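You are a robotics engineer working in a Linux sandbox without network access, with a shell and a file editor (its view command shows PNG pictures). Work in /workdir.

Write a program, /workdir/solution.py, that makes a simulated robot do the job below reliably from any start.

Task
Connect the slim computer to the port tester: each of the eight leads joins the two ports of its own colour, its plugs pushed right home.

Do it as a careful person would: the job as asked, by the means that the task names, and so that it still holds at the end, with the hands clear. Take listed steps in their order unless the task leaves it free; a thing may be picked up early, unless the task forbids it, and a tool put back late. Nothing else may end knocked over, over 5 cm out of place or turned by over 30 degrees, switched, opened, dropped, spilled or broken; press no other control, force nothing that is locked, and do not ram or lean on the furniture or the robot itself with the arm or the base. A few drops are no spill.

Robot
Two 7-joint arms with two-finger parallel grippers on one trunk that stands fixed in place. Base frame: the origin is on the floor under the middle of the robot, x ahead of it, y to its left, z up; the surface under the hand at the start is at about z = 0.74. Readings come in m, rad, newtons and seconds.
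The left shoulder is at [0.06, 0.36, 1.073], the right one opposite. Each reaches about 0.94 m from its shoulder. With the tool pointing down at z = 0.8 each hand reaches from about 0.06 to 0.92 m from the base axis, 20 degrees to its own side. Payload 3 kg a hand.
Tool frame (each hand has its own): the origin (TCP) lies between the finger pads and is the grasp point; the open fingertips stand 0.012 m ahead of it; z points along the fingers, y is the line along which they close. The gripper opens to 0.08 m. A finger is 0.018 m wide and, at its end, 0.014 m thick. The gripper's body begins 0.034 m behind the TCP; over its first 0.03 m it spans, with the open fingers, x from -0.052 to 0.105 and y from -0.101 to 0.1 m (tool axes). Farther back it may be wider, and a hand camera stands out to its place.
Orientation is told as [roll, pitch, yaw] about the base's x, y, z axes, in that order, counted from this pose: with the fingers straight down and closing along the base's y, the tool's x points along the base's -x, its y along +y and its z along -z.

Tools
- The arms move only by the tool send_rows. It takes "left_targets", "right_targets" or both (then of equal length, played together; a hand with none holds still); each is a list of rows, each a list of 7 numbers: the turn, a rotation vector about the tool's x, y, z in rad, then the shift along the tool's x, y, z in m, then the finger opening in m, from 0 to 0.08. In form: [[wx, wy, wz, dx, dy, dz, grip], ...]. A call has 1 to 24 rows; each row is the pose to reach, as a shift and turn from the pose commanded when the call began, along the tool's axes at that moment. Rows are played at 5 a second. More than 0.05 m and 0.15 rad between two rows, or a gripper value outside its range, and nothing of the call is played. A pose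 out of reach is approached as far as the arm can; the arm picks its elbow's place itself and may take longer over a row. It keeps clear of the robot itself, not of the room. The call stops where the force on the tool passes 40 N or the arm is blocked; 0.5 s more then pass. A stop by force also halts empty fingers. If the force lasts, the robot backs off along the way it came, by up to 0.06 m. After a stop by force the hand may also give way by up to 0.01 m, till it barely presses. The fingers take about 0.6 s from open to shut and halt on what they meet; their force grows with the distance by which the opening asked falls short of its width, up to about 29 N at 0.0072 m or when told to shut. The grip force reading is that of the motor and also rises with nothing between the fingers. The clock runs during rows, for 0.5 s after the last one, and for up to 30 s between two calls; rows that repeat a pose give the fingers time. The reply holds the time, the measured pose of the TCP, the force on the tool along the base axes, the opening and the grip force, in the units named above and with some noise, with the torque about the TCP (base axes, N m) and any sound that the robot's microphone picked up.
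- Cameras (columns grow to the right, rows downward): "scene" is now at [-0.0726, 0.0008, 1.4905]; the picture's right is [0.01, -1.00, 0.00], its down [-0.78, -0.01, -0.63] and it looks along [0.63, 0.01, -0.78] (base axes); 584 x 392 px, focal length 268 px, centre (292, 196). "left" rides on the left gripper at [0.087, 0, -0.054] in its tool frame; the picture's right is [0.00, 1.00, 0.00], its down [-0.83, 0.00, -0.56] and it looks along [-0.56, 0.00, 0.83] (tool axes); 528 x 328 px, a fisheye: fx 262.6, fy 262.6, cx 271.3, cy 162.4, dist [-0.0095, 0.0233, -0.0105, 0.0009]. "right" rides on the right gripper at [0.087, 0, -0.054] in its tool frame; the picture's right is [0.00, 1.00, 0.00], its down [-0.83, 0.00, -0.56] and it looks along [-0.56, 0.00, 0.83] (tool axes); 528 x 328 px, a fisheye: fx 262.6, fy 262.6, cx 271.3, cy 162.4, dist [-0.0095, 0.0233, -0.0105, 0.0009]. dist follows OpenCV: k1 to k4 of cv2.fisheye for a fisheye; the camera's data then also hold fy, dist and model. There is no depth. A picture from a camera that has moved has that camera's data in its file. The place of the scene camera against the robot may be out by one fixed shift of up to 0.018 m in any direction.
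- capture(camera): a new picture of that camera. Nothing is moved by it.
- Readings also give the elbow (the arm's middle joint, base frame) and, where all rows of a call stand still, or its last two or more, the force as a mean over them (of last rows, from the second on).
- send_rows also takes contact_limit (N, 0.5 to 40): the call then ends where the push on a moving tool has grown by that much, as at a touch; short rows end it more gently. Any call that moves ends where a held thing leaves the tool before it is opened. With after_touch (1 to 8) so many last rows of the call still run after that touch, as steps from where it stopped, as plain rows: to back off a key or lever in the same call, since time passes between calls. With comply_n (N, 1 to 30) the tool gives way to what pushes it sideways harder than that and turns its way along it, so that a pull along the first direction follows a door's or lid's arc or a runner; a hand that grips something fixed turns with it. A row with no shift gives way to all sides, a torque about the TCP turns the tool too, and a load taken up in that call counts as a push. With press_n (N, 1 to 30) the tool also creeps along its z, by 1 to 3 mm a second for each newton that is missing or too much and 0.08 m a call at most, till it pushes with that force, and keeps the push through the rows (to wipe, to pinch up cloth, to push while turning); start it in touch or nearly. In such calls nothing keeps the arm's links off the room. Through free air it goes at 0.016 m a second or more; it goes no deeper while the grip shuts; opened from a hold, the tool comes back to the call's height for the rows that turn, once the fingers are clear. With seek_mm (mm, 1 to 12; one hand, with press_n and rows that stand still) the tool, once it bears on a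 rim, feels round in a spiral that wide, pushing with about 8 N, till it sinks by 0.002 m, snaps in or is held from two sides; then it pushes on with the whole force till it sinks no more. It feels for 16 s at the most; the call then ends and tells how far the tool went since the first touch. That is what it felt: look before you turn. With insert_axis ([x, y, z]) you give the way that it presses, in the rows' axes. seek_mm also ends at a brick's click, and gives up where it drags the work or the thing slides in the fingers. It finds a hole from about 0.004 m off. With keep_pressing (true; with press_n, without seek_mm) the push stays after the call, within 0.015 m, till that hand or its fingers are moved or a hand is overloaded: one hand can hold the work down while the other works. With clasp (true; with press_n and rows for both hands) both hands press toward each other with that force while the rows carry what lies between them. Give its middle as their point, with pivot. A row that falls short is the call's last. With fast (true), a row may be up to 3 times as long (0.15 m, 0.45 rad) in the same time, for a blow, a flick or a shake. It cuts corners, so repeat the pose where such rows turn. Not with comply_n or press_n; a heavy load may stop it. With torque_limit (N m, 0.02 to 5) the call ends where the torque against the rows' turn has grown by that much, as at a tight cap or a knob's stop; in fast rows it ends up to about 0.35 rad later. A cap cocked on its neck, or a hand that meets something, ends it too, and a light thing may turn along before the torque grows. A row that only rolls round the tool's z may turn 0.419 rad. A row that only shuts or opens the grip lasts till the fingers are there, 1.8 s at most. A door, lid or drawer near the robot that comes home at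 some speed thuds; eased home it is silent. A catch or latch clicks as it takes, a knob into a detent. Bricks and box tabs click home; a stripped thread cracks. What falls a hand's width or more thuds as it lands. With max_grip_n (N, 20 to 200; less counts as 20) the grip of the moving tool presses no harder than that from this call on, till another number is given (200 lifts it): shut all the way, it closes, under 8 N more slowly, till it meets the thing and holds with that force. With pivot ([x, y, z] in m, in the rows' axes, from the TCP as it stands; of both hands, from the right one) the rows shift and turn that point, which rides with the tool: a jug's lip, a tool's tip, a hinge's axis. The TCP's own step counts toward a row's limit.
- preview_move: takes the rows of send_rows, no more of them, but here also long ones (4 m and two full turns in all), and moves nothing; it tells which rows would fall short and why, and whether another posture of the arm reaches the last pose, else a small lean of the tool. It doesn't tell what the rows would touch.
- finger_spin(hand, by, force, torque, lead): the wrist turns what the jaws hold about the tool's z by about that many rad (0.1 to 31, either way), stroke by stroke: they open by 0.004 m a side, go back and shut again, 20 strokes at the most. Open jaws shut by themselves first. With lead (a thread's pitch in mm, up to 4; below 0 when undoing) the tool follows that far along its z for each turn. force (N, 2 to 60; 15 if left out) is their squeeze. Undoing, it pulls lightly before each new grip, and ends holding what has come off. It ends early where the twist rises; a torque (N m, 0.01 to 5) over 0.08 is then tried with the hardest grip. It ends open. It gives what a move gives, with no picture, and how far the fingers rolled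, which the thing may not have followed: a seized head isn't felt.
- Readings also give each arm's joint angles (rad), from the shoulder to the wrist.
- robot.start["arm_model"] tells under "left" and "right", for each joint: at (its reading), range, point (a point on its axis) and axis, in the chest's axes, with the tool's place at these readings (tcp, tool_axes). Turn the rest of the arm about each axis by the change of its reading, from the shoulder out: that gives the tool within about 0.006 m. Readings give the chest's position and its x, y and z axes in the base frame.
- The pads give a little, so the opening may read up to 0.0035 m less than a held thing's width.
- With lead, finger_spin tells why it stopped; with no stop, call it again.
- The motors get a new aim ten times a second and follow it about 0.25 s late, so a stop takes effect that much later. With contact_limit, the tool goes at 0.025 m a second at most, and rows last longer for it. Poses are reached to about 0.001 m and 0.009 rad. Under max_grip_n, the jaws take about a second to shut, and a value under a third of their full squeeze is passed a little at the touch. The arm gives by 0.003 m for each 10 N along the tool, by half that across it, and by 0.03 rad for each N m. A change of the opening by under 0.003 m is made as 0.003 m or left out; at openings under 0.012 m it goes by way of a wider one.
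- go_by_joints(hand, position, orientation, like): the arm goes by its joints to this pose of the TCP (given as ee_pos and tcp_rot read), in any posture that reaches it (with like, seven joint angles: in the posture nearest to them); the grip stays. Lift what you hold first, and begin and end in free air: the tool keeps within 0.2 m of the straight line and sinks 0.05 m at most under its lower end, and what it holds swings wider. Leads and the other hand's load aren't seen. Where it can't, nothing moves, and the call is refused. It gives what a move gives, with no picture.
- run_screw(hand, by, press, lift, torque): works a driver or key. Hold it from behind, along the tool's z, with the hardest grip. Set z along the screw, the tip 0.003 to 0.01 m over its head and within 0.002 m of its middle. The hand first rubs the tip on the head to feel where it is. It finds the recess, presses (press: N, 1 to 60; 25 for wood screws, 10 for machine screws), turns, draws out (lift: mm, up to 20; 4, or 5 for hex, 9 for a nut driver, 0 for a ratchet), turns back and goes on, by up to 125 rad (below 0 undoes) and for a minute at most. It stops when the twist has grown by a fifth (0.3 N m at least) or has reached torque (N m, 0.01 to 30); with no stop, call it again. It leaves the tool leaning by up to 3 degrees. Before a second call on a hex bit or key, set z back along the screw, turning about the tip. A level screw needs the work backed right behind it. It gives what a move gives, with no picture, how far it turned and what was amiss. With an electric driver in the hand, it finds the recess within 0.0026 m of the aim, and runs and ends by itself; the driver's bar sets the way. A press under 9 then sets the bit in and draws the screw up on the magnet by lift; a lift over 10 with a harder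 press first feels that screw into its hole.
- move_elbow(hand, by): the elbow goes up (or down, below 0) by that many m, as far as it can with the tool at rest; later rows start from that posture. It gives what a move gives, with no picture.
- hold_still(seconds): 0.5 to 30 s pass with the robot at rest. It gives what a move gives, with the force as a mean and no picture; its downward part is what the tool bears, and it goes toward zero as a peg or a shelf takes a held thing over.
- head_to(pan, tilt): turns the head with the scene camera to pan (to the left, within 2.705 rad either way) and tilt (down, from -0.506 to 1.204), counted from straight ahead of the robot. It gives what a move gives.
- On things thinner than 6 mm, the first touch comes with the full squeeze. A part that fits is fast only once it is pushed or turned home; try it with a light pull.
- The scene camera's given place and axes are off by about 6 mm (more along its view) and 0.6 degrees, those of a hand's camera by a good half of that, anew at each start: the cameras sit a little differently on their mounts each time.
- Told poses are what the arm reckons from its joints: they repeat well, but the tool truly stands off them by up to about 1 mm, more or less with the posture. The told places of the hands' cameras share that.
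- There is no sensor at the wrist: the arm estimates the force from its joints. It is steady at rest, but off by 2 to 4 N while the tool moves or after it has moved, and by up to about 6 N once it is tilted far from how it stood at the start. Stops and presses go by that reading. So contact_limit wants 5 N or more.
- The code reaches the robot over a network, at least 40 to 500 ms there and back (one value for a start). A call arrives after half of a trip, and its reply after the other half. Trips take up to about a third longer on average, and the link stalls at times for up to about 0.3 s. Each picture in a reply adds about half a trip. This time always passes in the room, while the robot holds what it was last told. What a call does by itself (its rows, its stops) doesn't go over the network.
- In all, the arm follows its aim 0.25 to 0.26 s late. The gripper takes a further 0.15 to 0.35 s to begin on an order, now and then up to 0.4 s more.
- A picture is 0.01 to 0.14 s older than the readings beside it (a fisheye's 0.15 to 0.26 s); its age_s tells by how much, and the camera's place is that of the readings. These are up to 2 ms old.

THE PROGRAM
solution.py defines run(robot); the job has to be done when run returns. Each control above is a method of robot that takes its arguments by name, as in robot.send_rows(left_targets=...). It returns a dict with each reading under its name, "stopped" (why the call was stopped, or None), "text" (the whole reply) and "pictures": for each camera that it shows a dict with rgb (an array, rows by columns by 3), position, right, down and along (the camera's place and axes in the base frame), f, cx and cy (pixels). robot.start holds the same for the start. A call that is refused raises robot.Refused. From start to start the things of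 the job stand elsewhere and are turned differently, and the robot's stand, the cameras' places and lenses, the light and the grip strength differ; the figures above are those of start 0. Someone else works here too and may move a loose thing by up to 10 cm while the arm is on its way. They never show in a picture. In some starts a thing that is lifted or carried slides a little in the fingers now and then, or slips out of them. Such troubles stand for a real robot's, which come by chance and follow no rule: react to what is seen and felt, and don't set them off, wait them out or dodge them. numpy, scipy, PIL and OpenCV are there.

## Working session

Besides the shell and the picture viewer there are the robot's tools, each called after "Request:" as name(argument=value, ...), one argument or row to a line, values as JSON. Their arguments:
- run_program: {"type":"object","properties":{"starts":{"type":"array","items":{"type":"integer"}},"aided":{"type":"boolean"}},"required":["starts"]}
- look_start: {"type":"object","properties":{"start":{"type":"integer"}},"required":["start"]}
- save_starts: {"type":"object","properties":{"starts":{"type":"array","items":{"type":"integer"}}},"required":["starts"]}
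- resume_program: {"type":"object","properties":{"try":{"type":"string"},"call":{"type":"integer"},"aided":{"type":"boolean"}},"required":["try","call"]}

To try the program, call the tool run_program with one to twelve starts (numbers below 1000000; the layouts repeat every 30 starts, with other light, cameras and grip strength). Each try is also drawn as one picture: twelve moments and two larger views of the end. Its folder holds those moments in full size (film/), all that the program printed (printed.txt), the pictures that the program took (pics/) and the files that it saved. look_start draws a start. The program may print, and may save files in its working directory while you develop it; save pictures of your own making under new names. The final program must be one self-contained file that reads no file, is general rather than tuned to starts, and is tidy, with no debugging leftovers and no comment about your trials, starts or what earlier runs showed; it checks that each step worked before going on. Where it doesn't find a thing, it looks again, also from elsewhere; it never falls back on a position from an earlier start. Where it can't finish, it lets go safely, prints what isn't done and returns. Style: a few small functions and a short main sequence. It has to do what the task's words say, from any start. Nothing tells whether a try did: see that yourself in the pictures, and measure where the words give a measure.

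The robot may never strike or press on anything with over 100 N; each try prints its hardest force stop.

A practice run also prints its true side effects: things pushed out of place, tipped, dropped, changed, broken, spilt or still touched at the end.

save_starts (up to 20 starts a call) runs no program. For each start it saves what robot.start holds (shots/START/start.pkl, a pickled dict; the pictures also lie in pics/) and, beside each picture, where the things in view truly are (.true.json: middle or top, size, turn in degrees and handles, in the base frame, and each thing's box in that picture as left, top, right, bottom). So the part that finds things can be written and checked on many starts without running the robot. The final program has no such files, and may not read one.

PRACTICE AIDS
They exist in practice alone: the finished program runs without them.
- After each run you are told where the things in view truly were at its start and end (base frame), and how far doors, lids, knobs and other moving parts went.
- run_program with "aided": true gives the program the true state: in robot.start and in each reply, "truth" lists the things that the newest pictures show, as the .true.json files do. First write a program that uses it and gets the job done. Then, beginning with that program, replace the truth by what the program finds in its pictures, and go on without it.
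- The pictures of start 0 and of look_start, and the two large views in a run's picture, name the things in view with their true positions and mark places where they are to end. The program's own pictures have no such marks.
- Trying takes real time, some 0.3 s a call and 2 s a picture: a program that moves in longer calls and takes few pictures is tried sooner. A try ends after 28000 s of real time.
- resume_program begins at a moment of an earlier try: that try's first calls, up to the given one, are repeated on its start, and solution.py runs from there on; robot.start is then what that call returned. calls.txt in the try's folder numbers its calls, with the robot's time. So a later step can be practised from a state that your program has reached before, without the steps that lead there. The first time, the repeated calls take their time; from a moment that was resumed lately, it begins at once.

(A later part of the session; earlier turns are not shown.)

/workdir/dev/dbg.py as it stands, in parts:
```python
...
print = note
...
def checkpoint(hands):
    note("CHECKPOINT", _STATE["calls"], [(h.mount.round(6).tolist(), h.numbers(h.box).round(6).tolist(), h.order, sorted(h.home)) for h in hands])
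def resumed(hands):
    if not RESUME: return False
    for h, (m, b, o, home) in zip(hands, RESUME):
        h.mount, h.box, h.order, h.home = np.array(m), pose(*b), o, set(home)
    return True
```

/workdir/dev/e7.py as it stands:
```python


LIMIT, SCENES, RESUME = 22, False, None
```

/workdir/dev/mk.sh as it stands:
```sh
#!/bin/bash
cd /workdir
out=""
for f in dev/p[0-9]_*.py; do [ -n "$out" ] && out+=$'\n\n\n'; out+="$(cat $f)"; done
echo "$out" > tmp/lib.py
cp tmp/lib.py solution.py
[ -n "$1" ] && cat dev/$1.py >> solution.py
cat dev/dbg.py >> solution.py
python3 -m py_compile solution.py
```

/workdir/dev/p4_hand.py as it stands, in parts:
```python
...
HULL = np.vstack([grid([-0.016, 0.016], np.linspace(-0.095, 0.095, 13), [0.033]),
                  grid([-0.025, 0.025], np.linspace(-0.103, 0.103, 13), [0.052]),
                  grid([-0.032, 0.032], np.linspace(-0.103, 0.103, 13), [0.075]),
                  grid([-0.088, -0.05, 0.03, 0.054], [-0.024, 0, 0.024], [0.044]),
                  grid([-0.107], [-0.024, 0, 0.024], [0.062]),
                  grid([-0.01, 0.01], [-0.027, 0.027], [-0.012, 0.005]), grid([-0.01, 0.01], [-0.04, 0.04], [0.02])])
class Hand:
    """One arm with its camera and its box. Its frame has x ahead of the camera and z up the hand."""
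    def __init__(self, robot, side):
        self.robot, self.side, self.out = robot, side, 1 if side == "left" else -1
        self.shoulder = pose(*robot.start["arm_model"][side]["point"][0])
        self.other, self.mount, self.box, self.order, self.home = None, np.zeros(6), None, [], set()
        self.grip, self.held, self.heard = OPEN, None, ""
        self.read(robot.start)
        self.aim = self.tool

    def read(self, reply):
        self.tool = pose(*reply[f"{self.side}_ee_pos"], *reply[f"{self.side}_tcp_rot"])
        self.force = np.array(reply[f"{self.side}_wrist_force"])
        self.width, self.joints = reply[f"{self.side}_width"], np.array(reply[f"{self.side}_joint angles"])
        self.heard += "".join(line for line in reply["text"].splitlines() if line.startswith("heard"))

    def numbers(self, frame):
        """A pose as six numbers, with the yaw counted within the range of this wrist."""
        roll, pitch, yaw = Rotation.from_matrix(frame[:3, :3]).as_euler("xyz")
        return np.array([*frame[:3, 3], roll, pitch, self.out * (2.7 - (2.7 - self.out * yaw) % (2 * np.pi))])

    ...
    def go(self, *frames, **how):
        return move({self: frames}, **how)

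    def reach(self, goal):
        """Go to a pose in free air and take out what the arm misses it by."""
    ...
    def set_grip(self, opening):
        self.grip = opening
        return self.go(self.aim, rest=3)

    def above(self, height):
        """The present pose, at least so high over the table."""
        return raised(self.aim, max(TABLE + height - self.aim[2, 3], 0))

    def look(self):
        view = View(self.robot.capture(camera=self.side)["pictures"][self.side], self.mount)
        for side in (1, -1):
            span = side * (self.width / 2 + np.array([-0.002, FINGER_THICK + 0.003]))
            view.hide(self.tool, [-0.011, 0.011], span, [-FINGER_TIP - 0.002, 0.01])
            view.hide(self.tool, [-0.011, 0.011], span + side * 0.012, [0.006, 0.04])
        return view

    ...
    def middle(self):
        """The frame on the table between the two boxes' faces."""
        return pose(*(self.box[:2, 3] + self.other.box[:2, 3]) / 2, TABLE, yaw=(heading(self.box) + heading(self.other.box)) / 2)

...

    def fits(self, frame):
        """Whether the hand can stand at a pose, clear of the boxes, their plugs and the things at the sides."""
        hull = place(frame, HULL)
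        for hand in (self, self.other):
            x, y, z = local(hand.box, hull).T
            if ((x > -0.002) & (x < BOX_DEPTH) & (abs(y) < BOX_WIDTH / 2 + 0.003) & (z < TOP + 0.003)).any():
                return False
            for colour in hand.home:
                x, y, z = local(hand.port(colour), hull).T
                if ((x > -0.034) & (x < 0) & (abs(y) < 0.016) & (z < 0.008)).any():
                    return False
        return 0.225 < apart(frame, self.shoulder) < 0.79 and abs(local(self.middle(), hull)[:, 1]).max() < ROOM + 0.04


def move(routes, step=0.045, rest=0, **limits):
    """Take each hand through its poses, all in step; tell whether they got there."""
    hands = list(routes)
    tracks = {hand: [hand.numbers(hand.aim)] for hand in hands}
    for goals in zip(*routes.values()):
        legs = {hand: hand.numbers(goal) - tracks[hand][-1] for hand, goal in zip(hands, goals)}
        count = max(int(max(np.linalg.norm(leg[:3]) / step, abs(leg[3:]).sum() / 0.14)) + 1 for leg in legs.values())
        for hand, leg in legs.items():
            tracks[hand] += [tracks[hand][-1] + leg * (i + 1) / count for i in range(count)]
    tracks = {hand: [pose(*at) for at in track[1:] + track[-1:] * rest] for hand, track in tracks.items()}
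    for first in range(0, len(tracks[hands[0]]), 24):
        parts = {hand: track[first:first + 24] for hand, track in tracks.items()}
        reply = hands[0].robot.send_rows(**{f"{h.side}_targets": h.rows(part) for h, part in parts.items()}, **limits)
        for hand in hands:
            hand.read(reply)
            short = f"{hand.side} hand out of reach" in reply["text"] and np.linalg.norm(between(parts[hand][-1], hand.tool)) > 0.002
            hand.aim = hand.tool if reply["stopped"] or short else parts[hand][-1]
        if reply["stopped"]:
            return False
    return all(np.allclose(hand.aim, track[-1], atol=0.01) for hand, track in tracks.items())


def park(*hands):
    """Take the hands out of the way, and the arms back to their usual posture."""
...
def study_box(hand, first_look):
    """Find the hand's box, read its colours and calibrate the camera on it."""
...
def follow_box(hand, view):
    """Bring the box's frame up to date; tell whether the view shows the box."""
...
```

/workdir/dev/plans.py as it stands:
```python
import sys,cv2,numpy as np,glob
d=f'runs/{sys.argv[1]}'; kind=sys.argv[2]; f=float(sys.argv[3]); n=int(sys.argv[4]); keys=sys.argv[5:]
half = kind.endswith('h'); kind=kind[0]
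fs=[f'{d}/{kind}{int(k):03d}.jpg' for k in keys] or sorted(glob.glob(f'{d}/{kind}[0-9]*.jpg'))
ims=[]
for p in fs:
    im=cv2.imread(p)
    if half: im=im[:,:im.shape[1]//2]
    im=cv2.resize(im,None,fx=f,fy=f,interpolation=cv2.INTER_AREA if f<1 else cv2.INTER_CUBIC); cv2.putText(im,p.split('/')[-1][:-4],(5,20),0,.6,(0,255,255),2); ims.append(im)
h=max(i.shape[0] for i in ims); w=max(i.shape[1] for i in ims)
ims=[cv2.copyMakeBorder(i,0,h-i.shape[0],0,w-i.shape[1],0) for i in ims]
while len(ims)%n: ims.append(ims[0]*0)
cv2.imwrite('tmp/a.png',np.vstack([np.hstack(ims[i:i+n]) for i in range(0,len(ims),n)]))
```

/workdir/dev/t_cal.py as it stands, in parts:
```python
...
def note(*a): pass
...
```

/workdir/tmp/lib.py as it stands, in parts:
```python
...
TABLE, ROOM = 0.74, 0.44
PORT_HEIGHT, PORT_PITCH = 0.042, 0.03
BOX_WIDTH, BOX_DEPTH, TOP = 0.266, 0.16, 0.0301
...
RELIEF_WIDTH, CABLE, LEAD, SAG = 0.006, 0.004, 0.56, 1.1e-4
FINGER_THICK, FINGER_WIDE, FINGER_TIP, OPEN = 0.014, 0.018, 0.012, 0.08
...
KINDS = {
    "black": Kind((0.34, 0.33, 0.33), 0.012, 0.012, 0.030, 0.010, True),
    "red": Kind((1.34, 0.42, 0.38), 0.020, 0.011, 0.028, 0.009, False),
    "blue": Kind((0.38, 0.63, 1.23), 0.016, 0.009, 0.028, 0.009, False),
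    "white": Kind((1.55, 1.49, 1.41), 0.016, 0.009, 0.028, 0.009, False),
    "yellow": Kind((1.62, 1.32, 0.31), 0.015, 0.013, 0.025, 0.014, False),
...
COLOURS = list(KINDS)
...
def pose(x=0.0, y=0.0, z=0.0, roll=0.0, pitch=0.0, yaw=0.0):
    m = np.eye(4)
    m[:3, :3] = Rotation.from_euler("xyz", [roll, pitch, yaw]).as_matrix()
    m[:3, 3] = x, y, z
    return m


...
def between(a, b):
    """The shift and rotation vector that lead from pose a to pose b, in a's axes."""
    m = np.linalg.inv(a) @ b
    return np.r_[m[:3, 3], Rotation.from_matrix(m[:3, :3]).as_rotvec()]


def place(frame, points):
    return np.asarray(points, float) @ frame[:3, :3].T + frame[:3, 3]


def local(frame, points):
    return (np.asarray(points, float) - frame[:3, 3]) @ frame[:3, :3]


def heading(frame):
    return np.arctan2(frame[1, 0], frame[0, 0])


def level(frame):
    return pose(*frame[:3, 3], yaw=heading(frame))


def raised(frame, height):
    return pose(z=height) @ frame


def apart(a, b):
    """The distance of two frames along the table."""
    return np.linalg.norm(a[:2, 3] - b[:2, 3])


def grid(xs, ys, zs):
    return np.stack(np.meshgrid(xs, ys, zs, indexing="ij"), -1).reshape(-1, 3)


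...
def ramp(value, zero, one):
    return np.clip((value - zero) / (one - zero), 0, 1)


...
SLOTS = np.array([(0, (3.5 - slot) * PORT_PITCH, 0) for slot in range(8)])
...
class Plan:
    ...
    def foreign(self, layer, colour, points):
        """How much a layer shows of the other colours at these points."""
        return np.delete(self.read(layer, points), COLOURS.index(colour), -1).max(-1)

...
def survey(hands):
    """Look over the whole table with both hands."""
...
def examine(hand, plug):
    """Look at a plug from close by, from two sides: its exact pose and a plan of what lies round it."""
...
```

```bash
cd /workdir; git add -A dev >/dev/null 2>&1; git commit -qm "state before ways rewrite" 2>&1 | tail -1
cat > dev/p6_ways.py <<'E'
# ---------------------------------------------------------------- ways to get at a plug

Way = namedtuple("Way", "deed cost frame width end", defaults=(None, None))


def crowding(plan, colour, points):
    """0 where no other lead lies at these points, 1 for a cable and 3 for a plug."""
    plugs, cables = (np.sort(plan.foreign(layer, colour, points))[-6:].mean() for layer in (plan.thick, plan.like))
    return float(2 * ramp(plugs, 0.25, 0.6) + ramp(cables, 0.25, 0.6))


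def grasp_at(plan, plug, back, pitch):
    """The grasp so far behind a plug's shoulder; it costs more where the fingers come down on other leads."""
    kind = KINDS[plug.colour]
    width = kind.width if back < kind.body + FINGER_WIDE / 2 else RELIEF_WIDTH
    x, y, z = place(plug.frame, (-back, 0, 0))
    beside = width / 2 + np.linspace(0.002, FINGER_THICK + 0.005, 12)
    crowd = crowding(plan, plug.colour, place(level(plug.frame), grid(np.linspace(-0.011, 0.011, 12) - back, np.r_[-beside, beside], [0])))
    tips = max(z - kind.height / 2 + 0.0015, min(TABLE + CABLE, z - 0.0017) if crowd > 0.3 else 0)
    z = tips + FINGER_TIP * np.cos(pitch) + FINGER_WIDE / 2 * np.sin(pitch)
    return Way("move", crowd + 0.6 * pitch, pose(x, y, z, pitch=pitch, yaw=heading(plug.frame)), width)


def has_wide_neighbour(hand, colour):
    """Whether a plug that is home leaves no room for a finger beside this one's body."""
    beside = [KINDS[other].width for other in hand.home if abs(hand.order.index(other) - hand.order.index(colour)) == 1]
    return PORT_PITCH - (KINDS[colour].width + max(beside, default=0)) / 2 < FINGER_THICK + 0.0008


def grasps(hand, plan, plug, margin):
    """The grasps that the hand has room for: to insert the plug with, or only to move it."""
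    body, by_relief = KINDS[plug.colour].body, has_wide_neighbour(hand, plug.colour)
    backs = [body - 0.005, body - 0.009, body - 0.001, body - 0.012, body + 0.002, 0.006, -0.002, body + FINGER_WIDE / 2 + 0.002]
    for rank, back in enumerate(backs):
        options = (grasp_at(plan, plug, back, pitch) for pitch in (0, 0.17, 0.34, 0.5))
        way = next((way for way in options if hand.fits(way.frame, margin)), None)
        if way:
            pitch, on_relief = hand.numbers(way.frame)[4], way.width == RELIEF_WIDTH
            yield way._replace(cost=way.cost + 0.03 * rank + 1.2)
            if (pitch < 0.1 if on_relief else not by_relief and back > 0.013 + 0.024 * pitch) and not beside_box(hand, plug):
                yield way._replace(deed="insert", cost=way.cost + 0.03 * rank + 0.3 * (on_relief and not by_relief))


def nearest_box(hand, plug):
    return level(min(hand.box, hand.other.box, key=lambda box: apart(box, plug.frame)))


def beside_box(hand, plug):
    """Whether a plug lies so far back that its lead passes under a box."""
    return local(nearest_box(hand, plug), place(plug.frame, (-0.04, 0, 0)))[0] > -0.005


def rakes(hand, plan, plug):
    """The stroke of the fingertips that draws a plug away from a box, if it lies too near one to be grasped."""
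    kind, box = KINDS[plug.colour], nearest_box(hand, plug)
    outline = local(box, place(plug.frame, grid([-0.04, 0], [-kind.width / 2, kind.width / 2], [0])))
    side = local(box, place(plug.frame, (-0.022, 0, 0)))[1]
    behind = min(outline[:, 0].max() + 0.005, -0.0205)
    height = 0.005 if behind > outline[:, 0].max() + 0.001 else kind.height - 0.003
    held = raised(level(plug.frame) @ pose(-0.022), 0.008)
    clear = [length for length in np.arange(0, 0.16, 0.005) if hand.fits(pose(*-length * box[:3, 0]) @ held, 0.008)]
    if not clear or clear[0] == 0 or beside_box(hand, plug):
        return
    length = clear[0] + max(behind - outline[:, 0].max(), 0)
    lane = grid(np.arange(behind - length - kind.width - 0.012, behind + 0.02, 0.002), side + np.linspace(-0.02, 0.035, 14) * hand.out, [0])
    for pitch in (0, -0.2, -0.4):
        start = box @ pose(behind, side, TABLE + height - box[2, 3], pitch=pitch) @ pose(FINGER_WIDE / 2, 0, FINGER_TIP)
        if hand.fits(start):
            yield Way("rake", 0.8 + crowding(plan, plug.colour, place(box, lane)), start, end=pose(*-length * box[:3, 0]) @ start)
            return


def best_way(hand, plug, near, whole, margin=0.0):
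    """The cheapest way to deal with a plug; a deed grows dearer each time it is tried."""
    ways = [*grasps(hand, near, plug, margin), *rakes(hand, whole, plug)]
    ways = [way._replace(cost=way.cost + 0.8 * hand.tries[plug.colour, way.deed]) for way in ways]
    return min(ways, key=lambda way: way.cost, default=None)


def free_spot(hand, plan, plug):
    """A place on the table where a plug has room round it, can be grasped and is within its lead's reach."""
    spots = place(hand.middle(), grid(np.arange(-0.29, -0.035, 0.005), hand.out * np.arange(0.1, 0.4, 0.01), [0]))
    facing = pose(yaw=heading(hand.middle()) + hand.out * np.pi / 2)
    worth = -0.05 * np.linalg.norm(spots - plug.frame[:3, 3], axis=1)
    for layer, enough in ((plan.like, 0.03), (plan.thick, 0.04)):
        taken = (np.delete(layer, COLOURS.index(plug.colour), -1).max(-1) > 0.4) | (plan.seen == 0)
        room = cv2.distanceTransform(np.uint8(~taken), cv2.DIST_L2, 3) * plan.step
        worth += plan.read(room, spots[:, None] + place(facing, grid([-0.04, -0.02, 0], [0], [0]))).min(1).clip(0, enough)
    if plug.colour in hand.other.home:
        worth -= (np.linalg.norm(spots - place(hand.other.port(plug.colour), (-0.05, 0, 0)), axis=1) - LEAD + 0.05).clip(0)
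    spots = (pose(*spot) @ facing for spot in spots[np.argsort(-worth)])
    return next((spot for spot in spots if hand.fits(spot @ pose(-0.035, 0, 0.013), 0.012)), plug.frame)
E
git mv dev/p6_handle.py dev/p7_handle.py; git mv dev/p7_main.py dev/p8_main.py
cat > dev/p7_handle.py <<'E'
# ---------------------------------------------------------------- handling a plug

Held = namedtuple("Held", "colour frame width")


def seize(hand, plug, way):
    """Take a plug off the table; tell whether the fingers hold it."""
    kind, frame = KINDS[plug.colour], plug.frame
    hand.grip = way.width + 0.006
    hand.go(hand.above(0.09), raised(way.frame, 0.075))
    if not hand.reach(raised(way.frame, 0.016)):
        return False
    hand.go(way.frame, step=0.003, rest=1, contact_limit=9)
    miss = between(way.frame, hand.tool)
    note("down", np.round(miss * 1000, 1), hand.force)  # dbg
    if np.linalg.norm(miss[:3]) > 0.0025:
        hand.look()  # dbg
        spread(hand)
        hand.look()  # dbg
        return False
    if way.width == RELIEF_WIDTH:
        hand.set_grip(RELIEF_WIDTH + 0.003)
        hand.go(hand.aim @ pose(0.0035), step=0.002, rest=1)
        frame = frame @ pose(kind.body + FINGER_WIDE / 2 + 0.002 + local(frame, hand.tool[:3, 3])[0])
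    hand.set_grip(0)
    x, _, z, roll, pitch, _ = hand.numbers(np.linalg.inv(hand.tool) @ frame)
    hand.held = Held(plug.colour, pose(x, 0, z, roll * (way.width == RELIEF_WIDTH), pitch), way.width)
    note("took", hand.side, plug.colour, hand.width, np.array([x, z, roll, pitch]), hand.force)  # dbg
    if not holds(hand): hand.look()  # dbg
    return holds(hand) and hand.go(raised(hand.aim, 0.02), step=0.008) and holds(hand)


def spread(hand):
    """Draw aside whatever the fingertips have come down on."""
    hand.go(raised(hand.tool, -0.002))
    hand.set_grip(hand.width + 0.04)


def holds(hand):
    return hand.held is not None and -0.002 < hand.width - hand.held.width < 0.0008


def carrying(hand, frame):
    """The hand's pose that puts the held plug at a frame."""
    return frame @ np.linalg.inv(hand.held.frame)


def let_go(hand):
    hand.set_grip(np.clip(hand.width + 0.006, 0.012, OPEN))
    hand.held = None
    hand.go(raised(hand.aim, 0.02), step=0.008)


def put_down(hand, spot):
    """Carry the held plug low over the table, first away from the boxes, and lay it down."""
    at = carrying(hand, pose(*spot[:2, 3], TABLE + KINDS[hand.held.colour].height / 2 + 0.0005, yaw=heading(spot)))
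    over = raised(at, 0.055)
    hand.go(pose(min(over[0, 3] - hand.aim[0, 3], 0), 0, over[2, 3] - hand.aim[2, 3]) @ hand.aim, over, raised(at, 0.015), step=0.02)
    hand.go(at, step=0.004, contact_limit=8)
    note("put", hand.numbers(at), np.round(between(at, hand.tool) * 1000, 1), hand.width)  # dbg


def rake(hand, way):
    hand.grip = 0.006
    hand.go(hand.above(0.11), raised(way.frame, 0.1))
    if hand.reach(raised(way.frame, 0.02)):
        hand.go(way.frame, step=0.004, rest=1, contact_limit=12)
        note("rake down", np.round(between(way.frame, hand.tool) * 1000, 1), hand.force, round(apart(way.frame, way.end), 3))  # dbg
        hand.look()  # dbg
        hand.go(raised(way.end, max(hand.tool[2, 3] - way.end[2, 3] - 0.002, 0)), step=0.008, contact_limit=20)
        hand.look()  # dbg
    hand.go(raised(hand.aim, 0.015), step=0.005)


def push(hand, home):
    """Push the held plug straight in, step by step, and wiggle it if it jams; tell how far it is past home."""
    axis, idle, rim = hand.box[:3, 0], hand.force, 0.002 - KINDS[hand.held.colour].tip
    ahead, wiggles = (hand.aim - home)[:3, 3] @ axis, 0
    for _ in range(18):
        force, depth = (idle - hand.force) @ axis, (hand.tool - home)[:3, 3] @ axis
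        note("   push", np.round(ahead * 1000, 1), np.round((hand.tool - home)[:3, 3] @ hand.box[:3, :3] * 1000, 1), np.round(hand.force @ hand.box[:3, :3], 1), hand.width, wiggles)  # dbg
        if depth > 0.0035 or wiggles == 2 or force > (12 if "snap" in hand.heard else 11 if depth < rim else 30):
            break
        if force > 16.5:
            wiggles += 1
            hand.go(*(pose(*hand.box[:3, 1:3] @ (np.cos(t), 1.5 * np.sin(t)) * 0.0012) @ hand.aim for t in np.arange(9) * np.pi / 4), hand.aim)
        step = np.clip((20 - force) / 2800, 0, 0.002)
        ahead += step
        if not hand.go(raised(pose(*ahead * axis) @ home, SAG * max(force + 1400 * step, 0)), rest=1):
            break
    return depth


def plug_in(hand):
    """Put the held plug into its port and let go of it; tell whether it snapped home."""
    colour = hand.held.colour
    tip = KINDS[colour].tip
    hand.go(hand.above(0.11), raised(carrying(hand, hand.port(colour) @ pose(-0.025)), 0.065), step=0.03, rest=2)
    if not holds(hand) or not follow_box(hand, hand.look()):
        return False
    hand.heard = ""
    hand.go(carrying(hand, hand.port(colour) @ pose(-tip - 0.008)), step=0.015)
    for offset in ((0, 0), (0, 0.0015), (0, -0.0015), (0.0015, 0), (-0.0015, 0)):
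        port = hand.port(colour) @ pose(0, *offset)
        if not hand.reach(carrying(hand, port @ pose(-tip - 0.002))) or not holds(hand):
            break
        depth = push(hand, carrying(hand, port))
        hand.go(hand.tool, rest=1)
        note("pushed", hand.side, colour, offset, round(depth * 1000, 1), hand.heard)  # dbg
        if "snap" in hand.heard:
            hand.set_grip(max(hand.width + 0.0031, 0.012))
            hand.held = None
            hand.go(hand.aim @ pose(-0.014), step=0.004)
            return True
        hand.look()  # dbg
        if depth > 0:
            break
    hand.go(carrying(hand, hand.port(colour) @ pose(-tip - 0.012)), step=0.005)
    return False
E
cat > dev/p8_main.py <<'E'
# ---------------------------------------------------------------- the job

def loose_ends(hands, plugs):
    """The plugs seen that still have to go in, each with its hand."""
    for colour in COLOURS:
        free = [hand for hand in hands if colour not in hand.home]
        seen = [plug for plug in plugs if plug.colour == colour and plug.score > 1][:len(free)]
        seen.sort(key=lambda plug: -plug.frame[1, 3])
        if len(seen) < len(free) and seen and local(hands[0].middle(), seen[0].frame[:3, 3])[1] < 0:
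            free = free[::-1]
        yield from zip(free, seen)


def next_end(hands, plan, plugs):
    """Which plug to take next: those near the boxes and the outermost early, and none whose lead would bar a rake."""
    ends = [(hand, plug, best_way(hand, plug, plan, plan, 0.004)) for hand, plug in loose_ends(hands, plugs)]
    for hand, plug, way in ends: way or note("  end", plug.colour, hand.side, "NO WAY", hand.numbers(plug.frame))  # dbg
    ends = [end for end in ends if end[2]]
    strokes = [(hand, way.frame[:3, 3]) for hand, _, way in ends if way.deed == "rake"]

    def cost(end):
        hand, plug, way = end
        ahead, side, _ = local(hand.middle(), plug.frame[:3, 3])
        bars = way.deed == "insert" and any(hand is owner and hand.out * local(hand.port(plug.colour), at)[1] < 0.05 for owner, at in strokes)
        total = way.cost - 4 * abs(side) - 3 * ahead - 1.2 * (way.deed != "insert" and ahead > -0.12) + 3 * bars - 5 * beside_box(hand, plug)
        note("  end", plug.colour, hand.side, round(plug.score, 2), np.round([ahead, side, heading(plug.frame)], 3), way.deed, round(way.cost, 2), round(total, 2))  # dbg
        return total

    return min(ends, key=cost, default=None)


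def deal_with(hand, plug, plan):
    """Look closely at a plug, then insert it, or bring it to where it can be taken."""
    colour = plug.colour
    park(hand.other)
    plug, near = examine(hand, plug)
    way = plug and best_way(hand, plug, near, plan)
    note("WAY", way and (way.deed, round(way.cost, 2), way.width, np.round(between(level(plug.frame), way.frame)[[0, 2, 4]], 4)))  # dbg
    hand.tries.update((colour, deed) for deed in ([way.deed] if way else ["insert", "move", "rake"]))
    if way and way.deed == "rake":
        rake(hand, way)
    elif way and seize(hand, plug, way):
        if way.deed == "insert" and plug_in(hand):
            hand.home.add(colour)
        elif holds(hand):
            put_down(hand, free_spot(hand, plan, plug))
    if way and way.deed != "rake" and colour not in hand.home:
        let_go(hand)
    hand.go(hand.above(0.15), step=0.02)


def find_boxes(hands):
    park(*hands)
    for hand in hands:
        looks = [pose(x, hand.out * y, TABLE + 0.26) for x, y in ((0.55, 0.16), (0.62, 0.1), (0.48, 0.22), (0.66, 0.2))]
        found = any(study_box(hand, look) for look in looks)
        park(hand)
        if not found:
            return False
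    return True


def run(robot):
    hands = left, right = Hand(robot, "left"), Hand(robot, "right")
    left.other, right.other = right, left
    if not resumed(hands) and not find_boxes(hands):
        return
    for _ in range(LIMIT):
        plan, plugs = survey(hands)
        end = next_end(hands, plan, plugs)
        if end is None:
            break
        note("JOB", end[0].side, end[1].colour, end[2].deed, round(end[2].cost, 2))  # dbg
        deal_with(*end[:2], plan)
        checkpoint(hands)  # dbg
    park(*hands)
    for hand in hands:
        missing = [colour for colour in COLOURS if colour not in hand.home]
        if missing:
            print(f"Not plugged in on the {hand.side}:", ", ".join(missing))
E
python3 - <<'E'
import re
p='/workdir/dev/p4_hand.py'; s=open(p).read()
a=s.index('    def fits('); b=s.index('def move(')
s=s[:a]+'''    def fits(self, frame, margin=0.0):
        """Whether the hand can stand at a pose, clear of the boxes, their plugs and the things at the sides."""
        hull = place(frame, HULL)
        for hand in (self, self.other):
            x, y, z = local(hand.box, hull).T
            if ((x > -0.002 - margin) & (x < BOX_DEPTH) & (abs(y) < BOX_WIDTH / 2 + 0.003 + margin) & (z < TOP + 0.003)).any():
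                return False
            for colour in hand.home:
                aside = abs(y - SLOTS[hand.order.index(colour), 1])
                if ((x > -0.034 - margin) & (x < 0) & (aside < 0.016 + margin) & (z < KINDS[colour].height / 2 + 0.001)).any():
                    return False
        within = abs(local(self.middle(), hull)[:, 1]).max() < ROOM + 0.04 - margin
        return within and 0.225 + margin < apart(frame, self.shoulder) < 0.79 - margin


'''+s[b:]
s=s.replace('''self.grip, self.held, self.heard = OPEN, None, ""''','''self.grip, self.held, self.heard, self.tries = OPEN, None, "", Counter()''')
open(p,'w').write(s)
E
sed -i 's/LIMIT, SCENES, RESUME = 22/LIMIT, SCENES, RESUME = 28/' dev/e7.py; dev/mk.sh e7 && echo ok
```

```text
bash: line 98: git: command not found
okbash: git: command not found
bash: git: command not found
```

```bash
cd /workdir; mkdir -p old/v1; mv dev/p6_handle.py dev/p7_main.py old/v1/; ls dev/p*; dev/mk.sh e7 && wc -l solution.py
```

```text
dev/p1_core.py
dev/p2_box.py
dev/p3_plug.py
dev/p4_hand.py
dev/p5_look.py
dev/p6_ways.py
dev/p7_handle.py
dev/p8_main.py
dev/plans.py
1011 solution.py
```

Request:
run_program(
  starts=[60,66],
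)

```text
start 60: the program ran to its end; ended at 1355 s after 1003 calls; force stops 0; side effects: none; picture: runs/018_start60/film.png
truly, at the start (base frame, m): black test lead middle [0.322, 0.001, 0.742]; black test plug middle [0.313, 0.305, 0.746], turned 2.0 degrees; black test plug middle [0.331, -0.302, 0.746], turned -178.0 degrees; red test lead middle [0.451, 0.037, 0.744]; red test plug middle [0.428, 0.338, 0.745], turned 5.0 degrees; red test plug middle [0.49, -0.262, 0.746], turned -165.0 degrees; blue test lead middle [0.522, 0.017, 0.742]; blue test plug middle [0.509, 0.319, 0.744], turned 3.0 degrees; blue test plug middle [0.536, -0.285, 0.744], turned -177.0 degrees; white test lead middle [0.349, 0.093, 0.742]; white test plug middle [0.346, 0.395, 0.744], turned 1.0 degrees; white test plug middle [0.352, -0.21, 0.744], turned -179.0 degrees; yellow test lead middle [0.463, -0.037, 0.743]; yellow test plug middle [0.453, 0.265, 0.746], turned 3.0 degrees; yellow test plug middle [0.471, -0.339, 0.746], turned -177.0 degrees; green test lead middle [0.572, 0.007, 0.742]
truly, at the end (base frame, m): black test lead middle [0.467, 0.124, 0.758]; black test plug middle [0.606, 0.289, 0.782], turned -93.0 degrees; black test plug middle [0.603, -0.047, 0.782], turned -96.0 degrees; red test lead middle [0.486, 0.057, 0.755]; red test plug middle [0.605, 0.259, 0.782], turned -92.0 degrees; red test plug middle [0.597, -0.107, 0.782], turned -95.0 degrees; blue test lead middle [0.532, 0.025, 0.759]; blue test plug middle [0.604, 0.229, 0.782], turned -92.0 degrees; blue test plug middle [0.607, -0.018, 0.782], turned -94.0 degrees; white test lead middle [0.471, 0.04, 0.76]; white test plug middle [0.602, 0.199, 0.782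], turned -93.0 degrees; white test plug middle [0.591, -0.166, 0.782], turned -96.0 degrees; yellow test lead middle [0.447, 0.02, 0.75]; yellow test plug middle [0.36, 0.243, 0.749], turned -21.0 degrees; yellow test plug middle [0.603, -0.077, 0.782], turned -97.0 degrees; green test lead middle [0.523, -0.039, 0.753]

start 66: the program ran to its end; ended at 1183 s after 747 calls; force stops 0; side effects: none; picture: runs/018_start66/film.png
truly, at the start (base frame, m): black test lead middle [0.445, -0.103, 0.743]; black test plug middle [0.441, 0.198, 0.746], turned 1.0 degrees; black test plug middle [0.467, -0.403, 0.746], turned -178.0 degrees; red test lead middle [0.528, 0.005, 0.742]; red test plug middle [0.537, 0.307, 0.745], turned -2.0 degrees; red test plug middle [0.518, -0.297, 0.745], turned 178.0 degrees; blue test lead middle [0.655, -0.088, 0.742]; blue test plug middle [0.618, 0.211, 0.744], turned 9.0 degrees; blue test plug middle [0.698, -0.386, 0.744], turned -174.0 degrees; white test lead middle [0.448, 0.03, 0.743]; white test plug middle [0.446, 0.332, 0.744], turned 2.0 degrees; white test plug middle [0.469, -0.27, 0.745], turned -166.0 degrees; yellow test lead middle [0.607, -0.073, 0.742]; yellow test plug middle [0.569, 0.226, 0.746], turned 8.0 degrees; yellow test plug middle [0.646, -0.373, 0.746], turned -172.0 degrees; green test lead middle [0.664, -0.002, 0.743]
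truly, at the end (base frame, m): black test lead middle [0.576, -0.058, 0.76]; black test plug middle [0.625, 0.175, 0.751], turned -53.0 degrees; black test plug middle [0.692, -0.108, 0.782], turned -87.0 degrees; red test lead middle [0.552, -0.013, 0.756]; red test plug middle [0.67, 0.181, 0.781], turned -79.0 degrees; red test plug middle [0.696, -0.167, 0.782], turned -87.0 degrees; blue test lead middle [0.603, -0.017, 0.757]; blue test plug middle [0.676, 0.152, 0.782], turned 100.0 degrees; blue test plug middle [0.692, -0.077, 0.782], turned -87.0 degrees; white test lead middle [0.564, -0.036, 0.758]; white test plug middle [0.682, 0.122, 0.782], turned -80.0 degrees; white test plug middle [0.699, -0.227, 0.782], turned -87.0 degrees; yellow test lead middle [0.586, -0.007, 0.757]; yellow test plug middle [0.69, 0.093, 0.782], turned -79.0 degrees; yellow test plug middle [0.698, -0.137, 0.782], turned -88.0 degrees; green test lead middle [0.623, -0.082, 0.756]
```

```bash
cd /workdir; cat > dev/jobs.py <<'E'
import sys,re
# one line per job
for run in sys.argv[1:]:
    print('==',run); cur=''
    for l in open(f'/workdir/runs/{run}/log.txt'):
        m=re.match(r'\[(\d+) t=\d+ p(\d+)\] (.*)',l)
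        if not m: continue
        c,p,t=m.groups(); t=re.sub(r' +',' ',t).strip().replace('[ ','[').replace(' ]',']')
        if t.startswith('JOB'):
            if cur: print(cur)
            w=t.split(); cur=f'{c} p{p} {w[1][0].upper()}{w[2][:3]} {w[3]} {w[4]}:'
        elif t.startswith('fit'):
            w=t.split(); cur+=f' fit{w[2]}'
            e=[float(x) for x in re.findall(r'-?[\d.]+',t[t.rindex('['):])]
            if max(e)>2.2: cur+=f' up{e}'
        elif t.startswith('WAY'):
            m=re.match(r"WAY \('(\w+)', (?:np.float64\()?([-\d.]+)\)?, ([\d.]+), array\(\[(.*)\]",t)
            if m:
                v=[float(x) for x in m[4].split(',')]; cur+=f' {m[1]}({m[2]} b{-v[0]*1000:.0f}'+(f' p{v[2]:.2f}' if abs(v[2])>.01 else '')+')'
            elif 'rake' in t: cur+=' rake'
            else: cur+=' NOWAY'
        elif t.startswith('down') or t.startswith('rake down'):
            z=float(re.findall(r'-?[\d.]+',t)[2]); cur+=f' dn{z}' if abs(z)>1 else ''
            if t.startswith('rake'): cur+=' len'+t.split()[-1]
        elif t.startswith('took'): cur+=f' w{float(t.split()[3])*1000:.1f}'
        elif t.startswith('pushed'):
            w=t.replace(', ',',').split(); cur+=f' {"OK" if "snap" in t else "x"}{w[4]}'
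        elif t.startswith('push '):
            if t.endswith(' 1') and not cur.endswith('~'): cur+=' ~'
        elif t.startswith('put'): cur+=' put'
        elif t.startswith('reply'):
            if 'heard: snap' not in t or '|' in t: cur+=' <'+re.sub(r'the commanded pose.*','',t[7:]).replace('heard: ','')[:70]+'>'
        elif t.startswith('box'):
            v=[float(x) for x in re.findall(r'-?[\d.]+',t[t.index('['):t.index(']')])]
            if max(map(abs,v[:3]))>1.5 or abs(v[5])>15 or int(t.split()[2])<90: cur+=f' BOX{t.split()[1][0]}{t.split()[2]}{[v[0],v[1],v[2],v[5]]}'
        elif t.startswith('end') :
            if 'NO WAY' in t: cur+=' noway:'+t.split()[2][0].upper()+t.split()[1][:3]
        elif t.startswith('CHECK'): pass
        else:
            if cur: print(cur); cur=''
            print('  ',c,t[:150])
    if cur: print(cur)
E
python3 dev/jobs.py 018_start60 018_start66
```

```text
== 018_start60
   20 left 5.7 blaredbluwhiyelgrepinora [1.6 1.4 0. 1.7 1.4 4.2] [0.6145 0.1833 0.7807 0.0009 0.0017 -0.0559] 0.13 [1.0, 0.8, 1.0, 0.9, 1.0, 0.7, 0.8]
   39 right 4.7 blublayelredpinwhioragre [1.5 -1.5 -0.5 -3.5 6.9 -4.6] [0.6085 -0.1233 0.7819 0.0016 0.0023 -0.1089] 0.14 [1.0, 0.9, 1.0, 0.9, 1.0, 0.9, 0.9
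46 p20 Lora insert 0.0: fit0.87 insert(0.0 b21) w8.6 OK0.9
82 p27 Rpin insert 0.0: fit0.87 insert(0.0 b21) w8.8 OK0.7
118 p34 Ryel insert 0.0: fit0.9 insert(0.0 b20) w14.6 OK0.1
153 p41 Rgre move 1.48: fit0.88 move(1.38 b-2) w8.8 put BOXl190[-1.7, -0.4, 0.0, -0.1]
175 p47 Rgre insert 0.0: fit0.87 insert(0.0 b21) w8.8 OK0.6
210 p54 Rblu insert 0.2: fit0.89 insert(0.2 b23 p0.34) w15.1 OK2.3
245 p61 Rbla insert 0.0: fit0.88 insert(0.0 b25) w10.9 OK0.4
278 p68 Rred move 1.3: fit0.91 move(1.3 b23 p0.17) w19.2 put
299 p74 Rwhi insert 0.0: fit0.89 insert(0.0 b23) w15.3 OK0.2
331 p81 Rred insert 0.41: fit0.91 insert(0.21 b39) w6.0 OK2.3
367 p88 Lblu move 1.48: fit0.89 insert(0.0 b23) w15.3 OK0.0 noway:Lgre
400 p95 Lred insert 0.21: fit0.91 insert(0.21 b39) w6.0 OK2.4 noway:Lgre
436 p102 Lyel insert 0.0: fit0.79 insert(0.0 b20) w12.5 noway:Lgre
455 p109 Lwhi insert 0.21: fit0.88 insert(0.21 b39) w5.7 OK2.0 noway:Lgre
490 p116 Lpin insert 0.0: fit0.86 insert(0.0 b21) w8.6 OK0.7 noway:Lgre
525 p123 Lbla insert 0.21: fit0.84 up[2.5, 2.1] insert(0.21 b41) w6.0 OK2.9 noway:Lgre
561 p130 Lyel insert 1.01: fit0.8 up[0.1, 2.4] insert(1.01 b36) w5.7 x-12.3 x-12.3 x-12.1 x-12.2 x-12.2 put noway:Lgre
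624 p142 Lyel move 1.2: fit0.78 move(1.2 b20) w12.5 noway:Lgre
643 p149 Rora insert 1.0: <right hand out of reach, approached as far as the arm can: row 19 (row> fit0.88 insert(1.0 b21) <right hand out of reach, approached as far as the arm can: row 4 (row > dn1.1 w8.8 <right hand out of reach, approached as far as the arm can: row 3 (row > BOXr2[-118.3, -124.5, 0.9, 173.9] put <right hand out of reach, approached as far as the arm can: row 3 (row > <right hand out of reach, approached as far as the arm can: row 1 (row > <right hand out of reach, approached as far as the arm can: row 1 (row > BOXr23[-23.0, -7.0, -1.8, 300.4]
666 p156 Rora insert 0.83: fit0.87 insert(0.83 b17) w9.1 <right hand out of reach, approached as far as the arm can: row 3 (row > BOXr5[-174.8, 37.0, 2.3, 172.5] <right hand out of reach, approached as far as the arm can: row 5 (row > put <right hand out of reach, approached as far as the arm can: row 3 (row > <right hand out of reach, approached as far as the arm can: row 1 (row > <right hand out of reach, approached as far as the arm can: row 1 (row > <right hand out of reach, approached as far as the arm can: row 1 (row > BOXr6[-35.2, 14.8, -0.6, 273.8]
690 p163 Rora move 1.38: <right hand out of reach, approached as far as the arm can: row 1 (row > fit0.88 up[1.1, 3.0] move(1.2 b21) <right hand out of reach, approached as far as the arm can: row 3 (row > w8.8 <right hand out of reach, approached as far as the arm can: row 3 (row > put <right hand out of reach, approached as far as the arm can: row 4 (row > <right hand out of reach, approached as far as the arm can: row 1 (row > <right hand out of reach, approached as far as the arm can: row 1 (row > BOXr8[-154.0, -2.4, -2.0, 11.7]
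712 p169 Lgre move 1.58: <right hand out of reach, approached as far as the arm can: row 1 (row > <left hand out of reach, approached as far as the arm can: row 7 (row 7> <left hand out of reach, approached as far as the arm can: row 1 (row 1> NOWAY BOXl169[1.8, 0.0, 1.1, 2.3] noway:Lgre
725 p175 Lyel insert 1.81: fit0.83 up[0.5, 3.1] insert(1.81 b36) w6.0 x-12.1 x-12.5 ~ x-11.7 x-12.2 ~ x-11.6 <stopped in row 4 (left hand): the force on the tool changed by as much> put noway:Lgre
798 p187 Rora insert 1.6: fit0.87 insert(1.6 b21) w8.8 OK0.8 noway:Lgre
836 p194 Lyel move 2.0: fit0.81 move(2.0 b20) w12.2 noway:Lgre
855 p201 Lyel insert 2.61: fit0.79 up[0.7, 3.3] insert(2.61 b36) w5.7 x-12.4 x-12.7 x-12.4 x-12.8 x-12.5 <stopped in row 4 (left hand): the force on the tool changed by as much> put noway:Lgre
918 p213 Lyel move 2.8: fit0.85 move(2.92 b27) w17.7 noway:Lgre
938 p220 Lyel insert 3.41: fit0.84 insert(3.41 b36) w6.0 x-12.3 x-12.4 ~ x-11.8 x-12.1 x-12.2 put
   1003 Not plugged in on the left: yellow, green
== 018_start66
   20 left 5.1 blaredbluwhiyelgrepinora [1.2 0.2 -5.7 -4.3 3. -1.] [0.7015 0.114 0.7816 -0.0023 -0.0016 0.1447] 0.21 [1.0, 0.8, 0.9, 0.8, 1.0, 0.8, 0.8]
   39 right 4.8 blublayelredpinwhioragre [-0.7 1.3 -2. -0.7 1.9 6.1] [0.7099 -0.1823 0.7818 0.0016 0.0037 0.0488] 0.15 [1.0, 0.8, 0.9, 0.7, 0.9, 0.8, 0.8]
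46 p20 Lora insert 0.0: fit0.86 insert(0.0 b21) w8.8 OK0.8
83 p27 Rblu insert 0.0: fit0.9 insert(0.0 b23) w15.4 ~ OK1.1
118 p34 Lgre insert 0.0: fit0.87 insert(0.0 b21) w8.8 OK1.0
154 p41 Ryel insert 0.0: fit0.9 up[0.8, 2.4] insert(0.0 b20) w14.3 ~ x-3.6 OK0.4
205 p49 Rgre rake 0.8: fit0.87 rake len0.055
224 p57 Lwhi insert 0.0: fit0.89 insert(0.0 b23) w15.4 OK-0.3
256 p64 Rpin insert 0.0: fit0.87 insert(0.12 b28) w8.8 OK1.4
293 p71 Rbla insert 0.0: fit0.86 insert(0.0 b25) w10.8 OK1.0
327 p78 Lyel move 1.38: fit0.9 up[0.4, 2.3] move(1.38 b-2) w14.3 <stopped in row 4 (left hand): the force on the tool changed by as much> put
348 p84 Lred insert 0.0: fit0.91 insert(0.0 b23) w19.3 OK-0.2
380 p91 Lyel insert 0.21: fit0.89 up[1.4, 3.8] insert(0.21 b36) w5.8 ~ x-5.9 ~ OK0.1
435 p99 Lpin insert 0.0: fit0.84 insert(0.0 b21) w9.0 OK1.0
470 p106 Rora insert 0.0: fit0.88 insert(0.0 b21) w8.6 OK1.2
507 p113 Rgre move 1.58: fit0.87 move(1.48 b-2 p0.17) w8.6 put
528 p119 Rgre insert 0.0: fit0.87 insert(0.0 b21) w8.8 OK2.0
563 p126 Rwhi insert 0.0: fit0.87 insert(0.0 b23) w15.4 OK1.2
596 p133 Rred insert 0.21: fit0.91 insert(0.21 b39) w5.9 OK2.5
631 p140 Lblu rake 3.8: fit0.89 rake dn1.3 len0.05
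651 p148 Lbla insert 0.21: fit0.88 insert(0.21 b41) w6.0 OK2.8 <pop> BOXl145[-3.9, -5.0, -0.2, 26.5]
689 p155 Lblu move 1.38: fit0.9 move(1.38 b-2) w15.4 put
710 p161 Lblu insert 0.21: fit0.89 insert(0.21 b39) w5.8 OK1.8
```

```bash
cd /workdir; python3 dev/plans.py 018_start60 sh 0.95 2 20 41 54 88 102 130; grep -n "out of reach" runs/018_start60/log.txt | head -4 | cut -c1-420; grep -E "^\[(367|400) .*  end" runs/018_start60/log.txt | cut -c1-120
```

```text
531:[645 t=884 p149]    reply: right hand out of reach, approached as far as the arm can: row 19 (row 19: joint 7 at its end (1 is at the shoulder); short by 0.009 m and 0.087 rad)
534:[649 t=889 p151]    reply: right hand out of reach, approached as far as the arm can: row 4 (row 4: joint 5, 6 at its end (1 is at the shoulder); short by 0.005 m and 0.017 rad)
537:[654 t=897 p151]    reply: right hand out of reach, approached as far as the arm can: row 3 (row 3: joint 5, 6 at its end (1 is at the shoulder); short by 0.027 m and 0.017 rad)
540:[660 t=906 p152]    reply: right hand out of reach, approached as far as the arm can: row 3 (row 3: joint 5, 6 at its end (1 is at the shoulder); short by 0.01 m and 0.0 rad)
[367 t=499 p88]   end black left 1.5 [-0.32   0.249  1.6  ] insert 0.0 2.96
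[367 t=499 p88]   end red left 1.5 [-0.204  0.263  1.63 ] insert 0.0 2.56
[367 t=499 p88]   end blue left 1.49 [-0.123  0.256  1.63 ] move 1.48 0.83
[367 t=499 p88]   end white left 1.5 [-0.292  0.3    1.66 ] insert 0.0 2.68
[367 t=499 p88]   end yellow left 1.39 [-0.175  0.192  1.6  ] insert 1.0 3.75
[367 t=499 p88]   end green left 1.49 [-0.06   0.204  1.43 ] rake 3.8 1.96
[367 t=499 p88]   end pink left 1.5 [-0.246  0.176  1.57 ] insert 1.0 1.03
[367 t=499 p88]   end orange right 1.5 [-0.227 -0.156 -2.543] move 2.38 2.44
[400 t=544 p95]   end green left NO WAY [0.5681 0.2396 0.745  0.     0.     1.52  ]
[400 t=544 p95]   end black left 1.5 [-0.321  0.252  1.66 ] insert 0.0 -0.04
[400 t=544 p95]   end red left 1.48 [-0.205  0.263  1.69 ] insert 0.21 -0.23
[400 t=544 p95]   end white left 1.48 [-0.292  0.301  1.66 ] insert 0.21 -0.12
[400 t=544 p95]   end yellow left 1.41 [-0.174  0.193  1.6  ] insert 1.0 0.75
[400 t=544 p95]   end pink left 1.5 [-0.246  0.178  1.57 ] insert 1.0 1.03
[400 t=544 p95]   end orange right 1.5 [-0.226 -0.159 -2.513] insert 1.0 1.04
```

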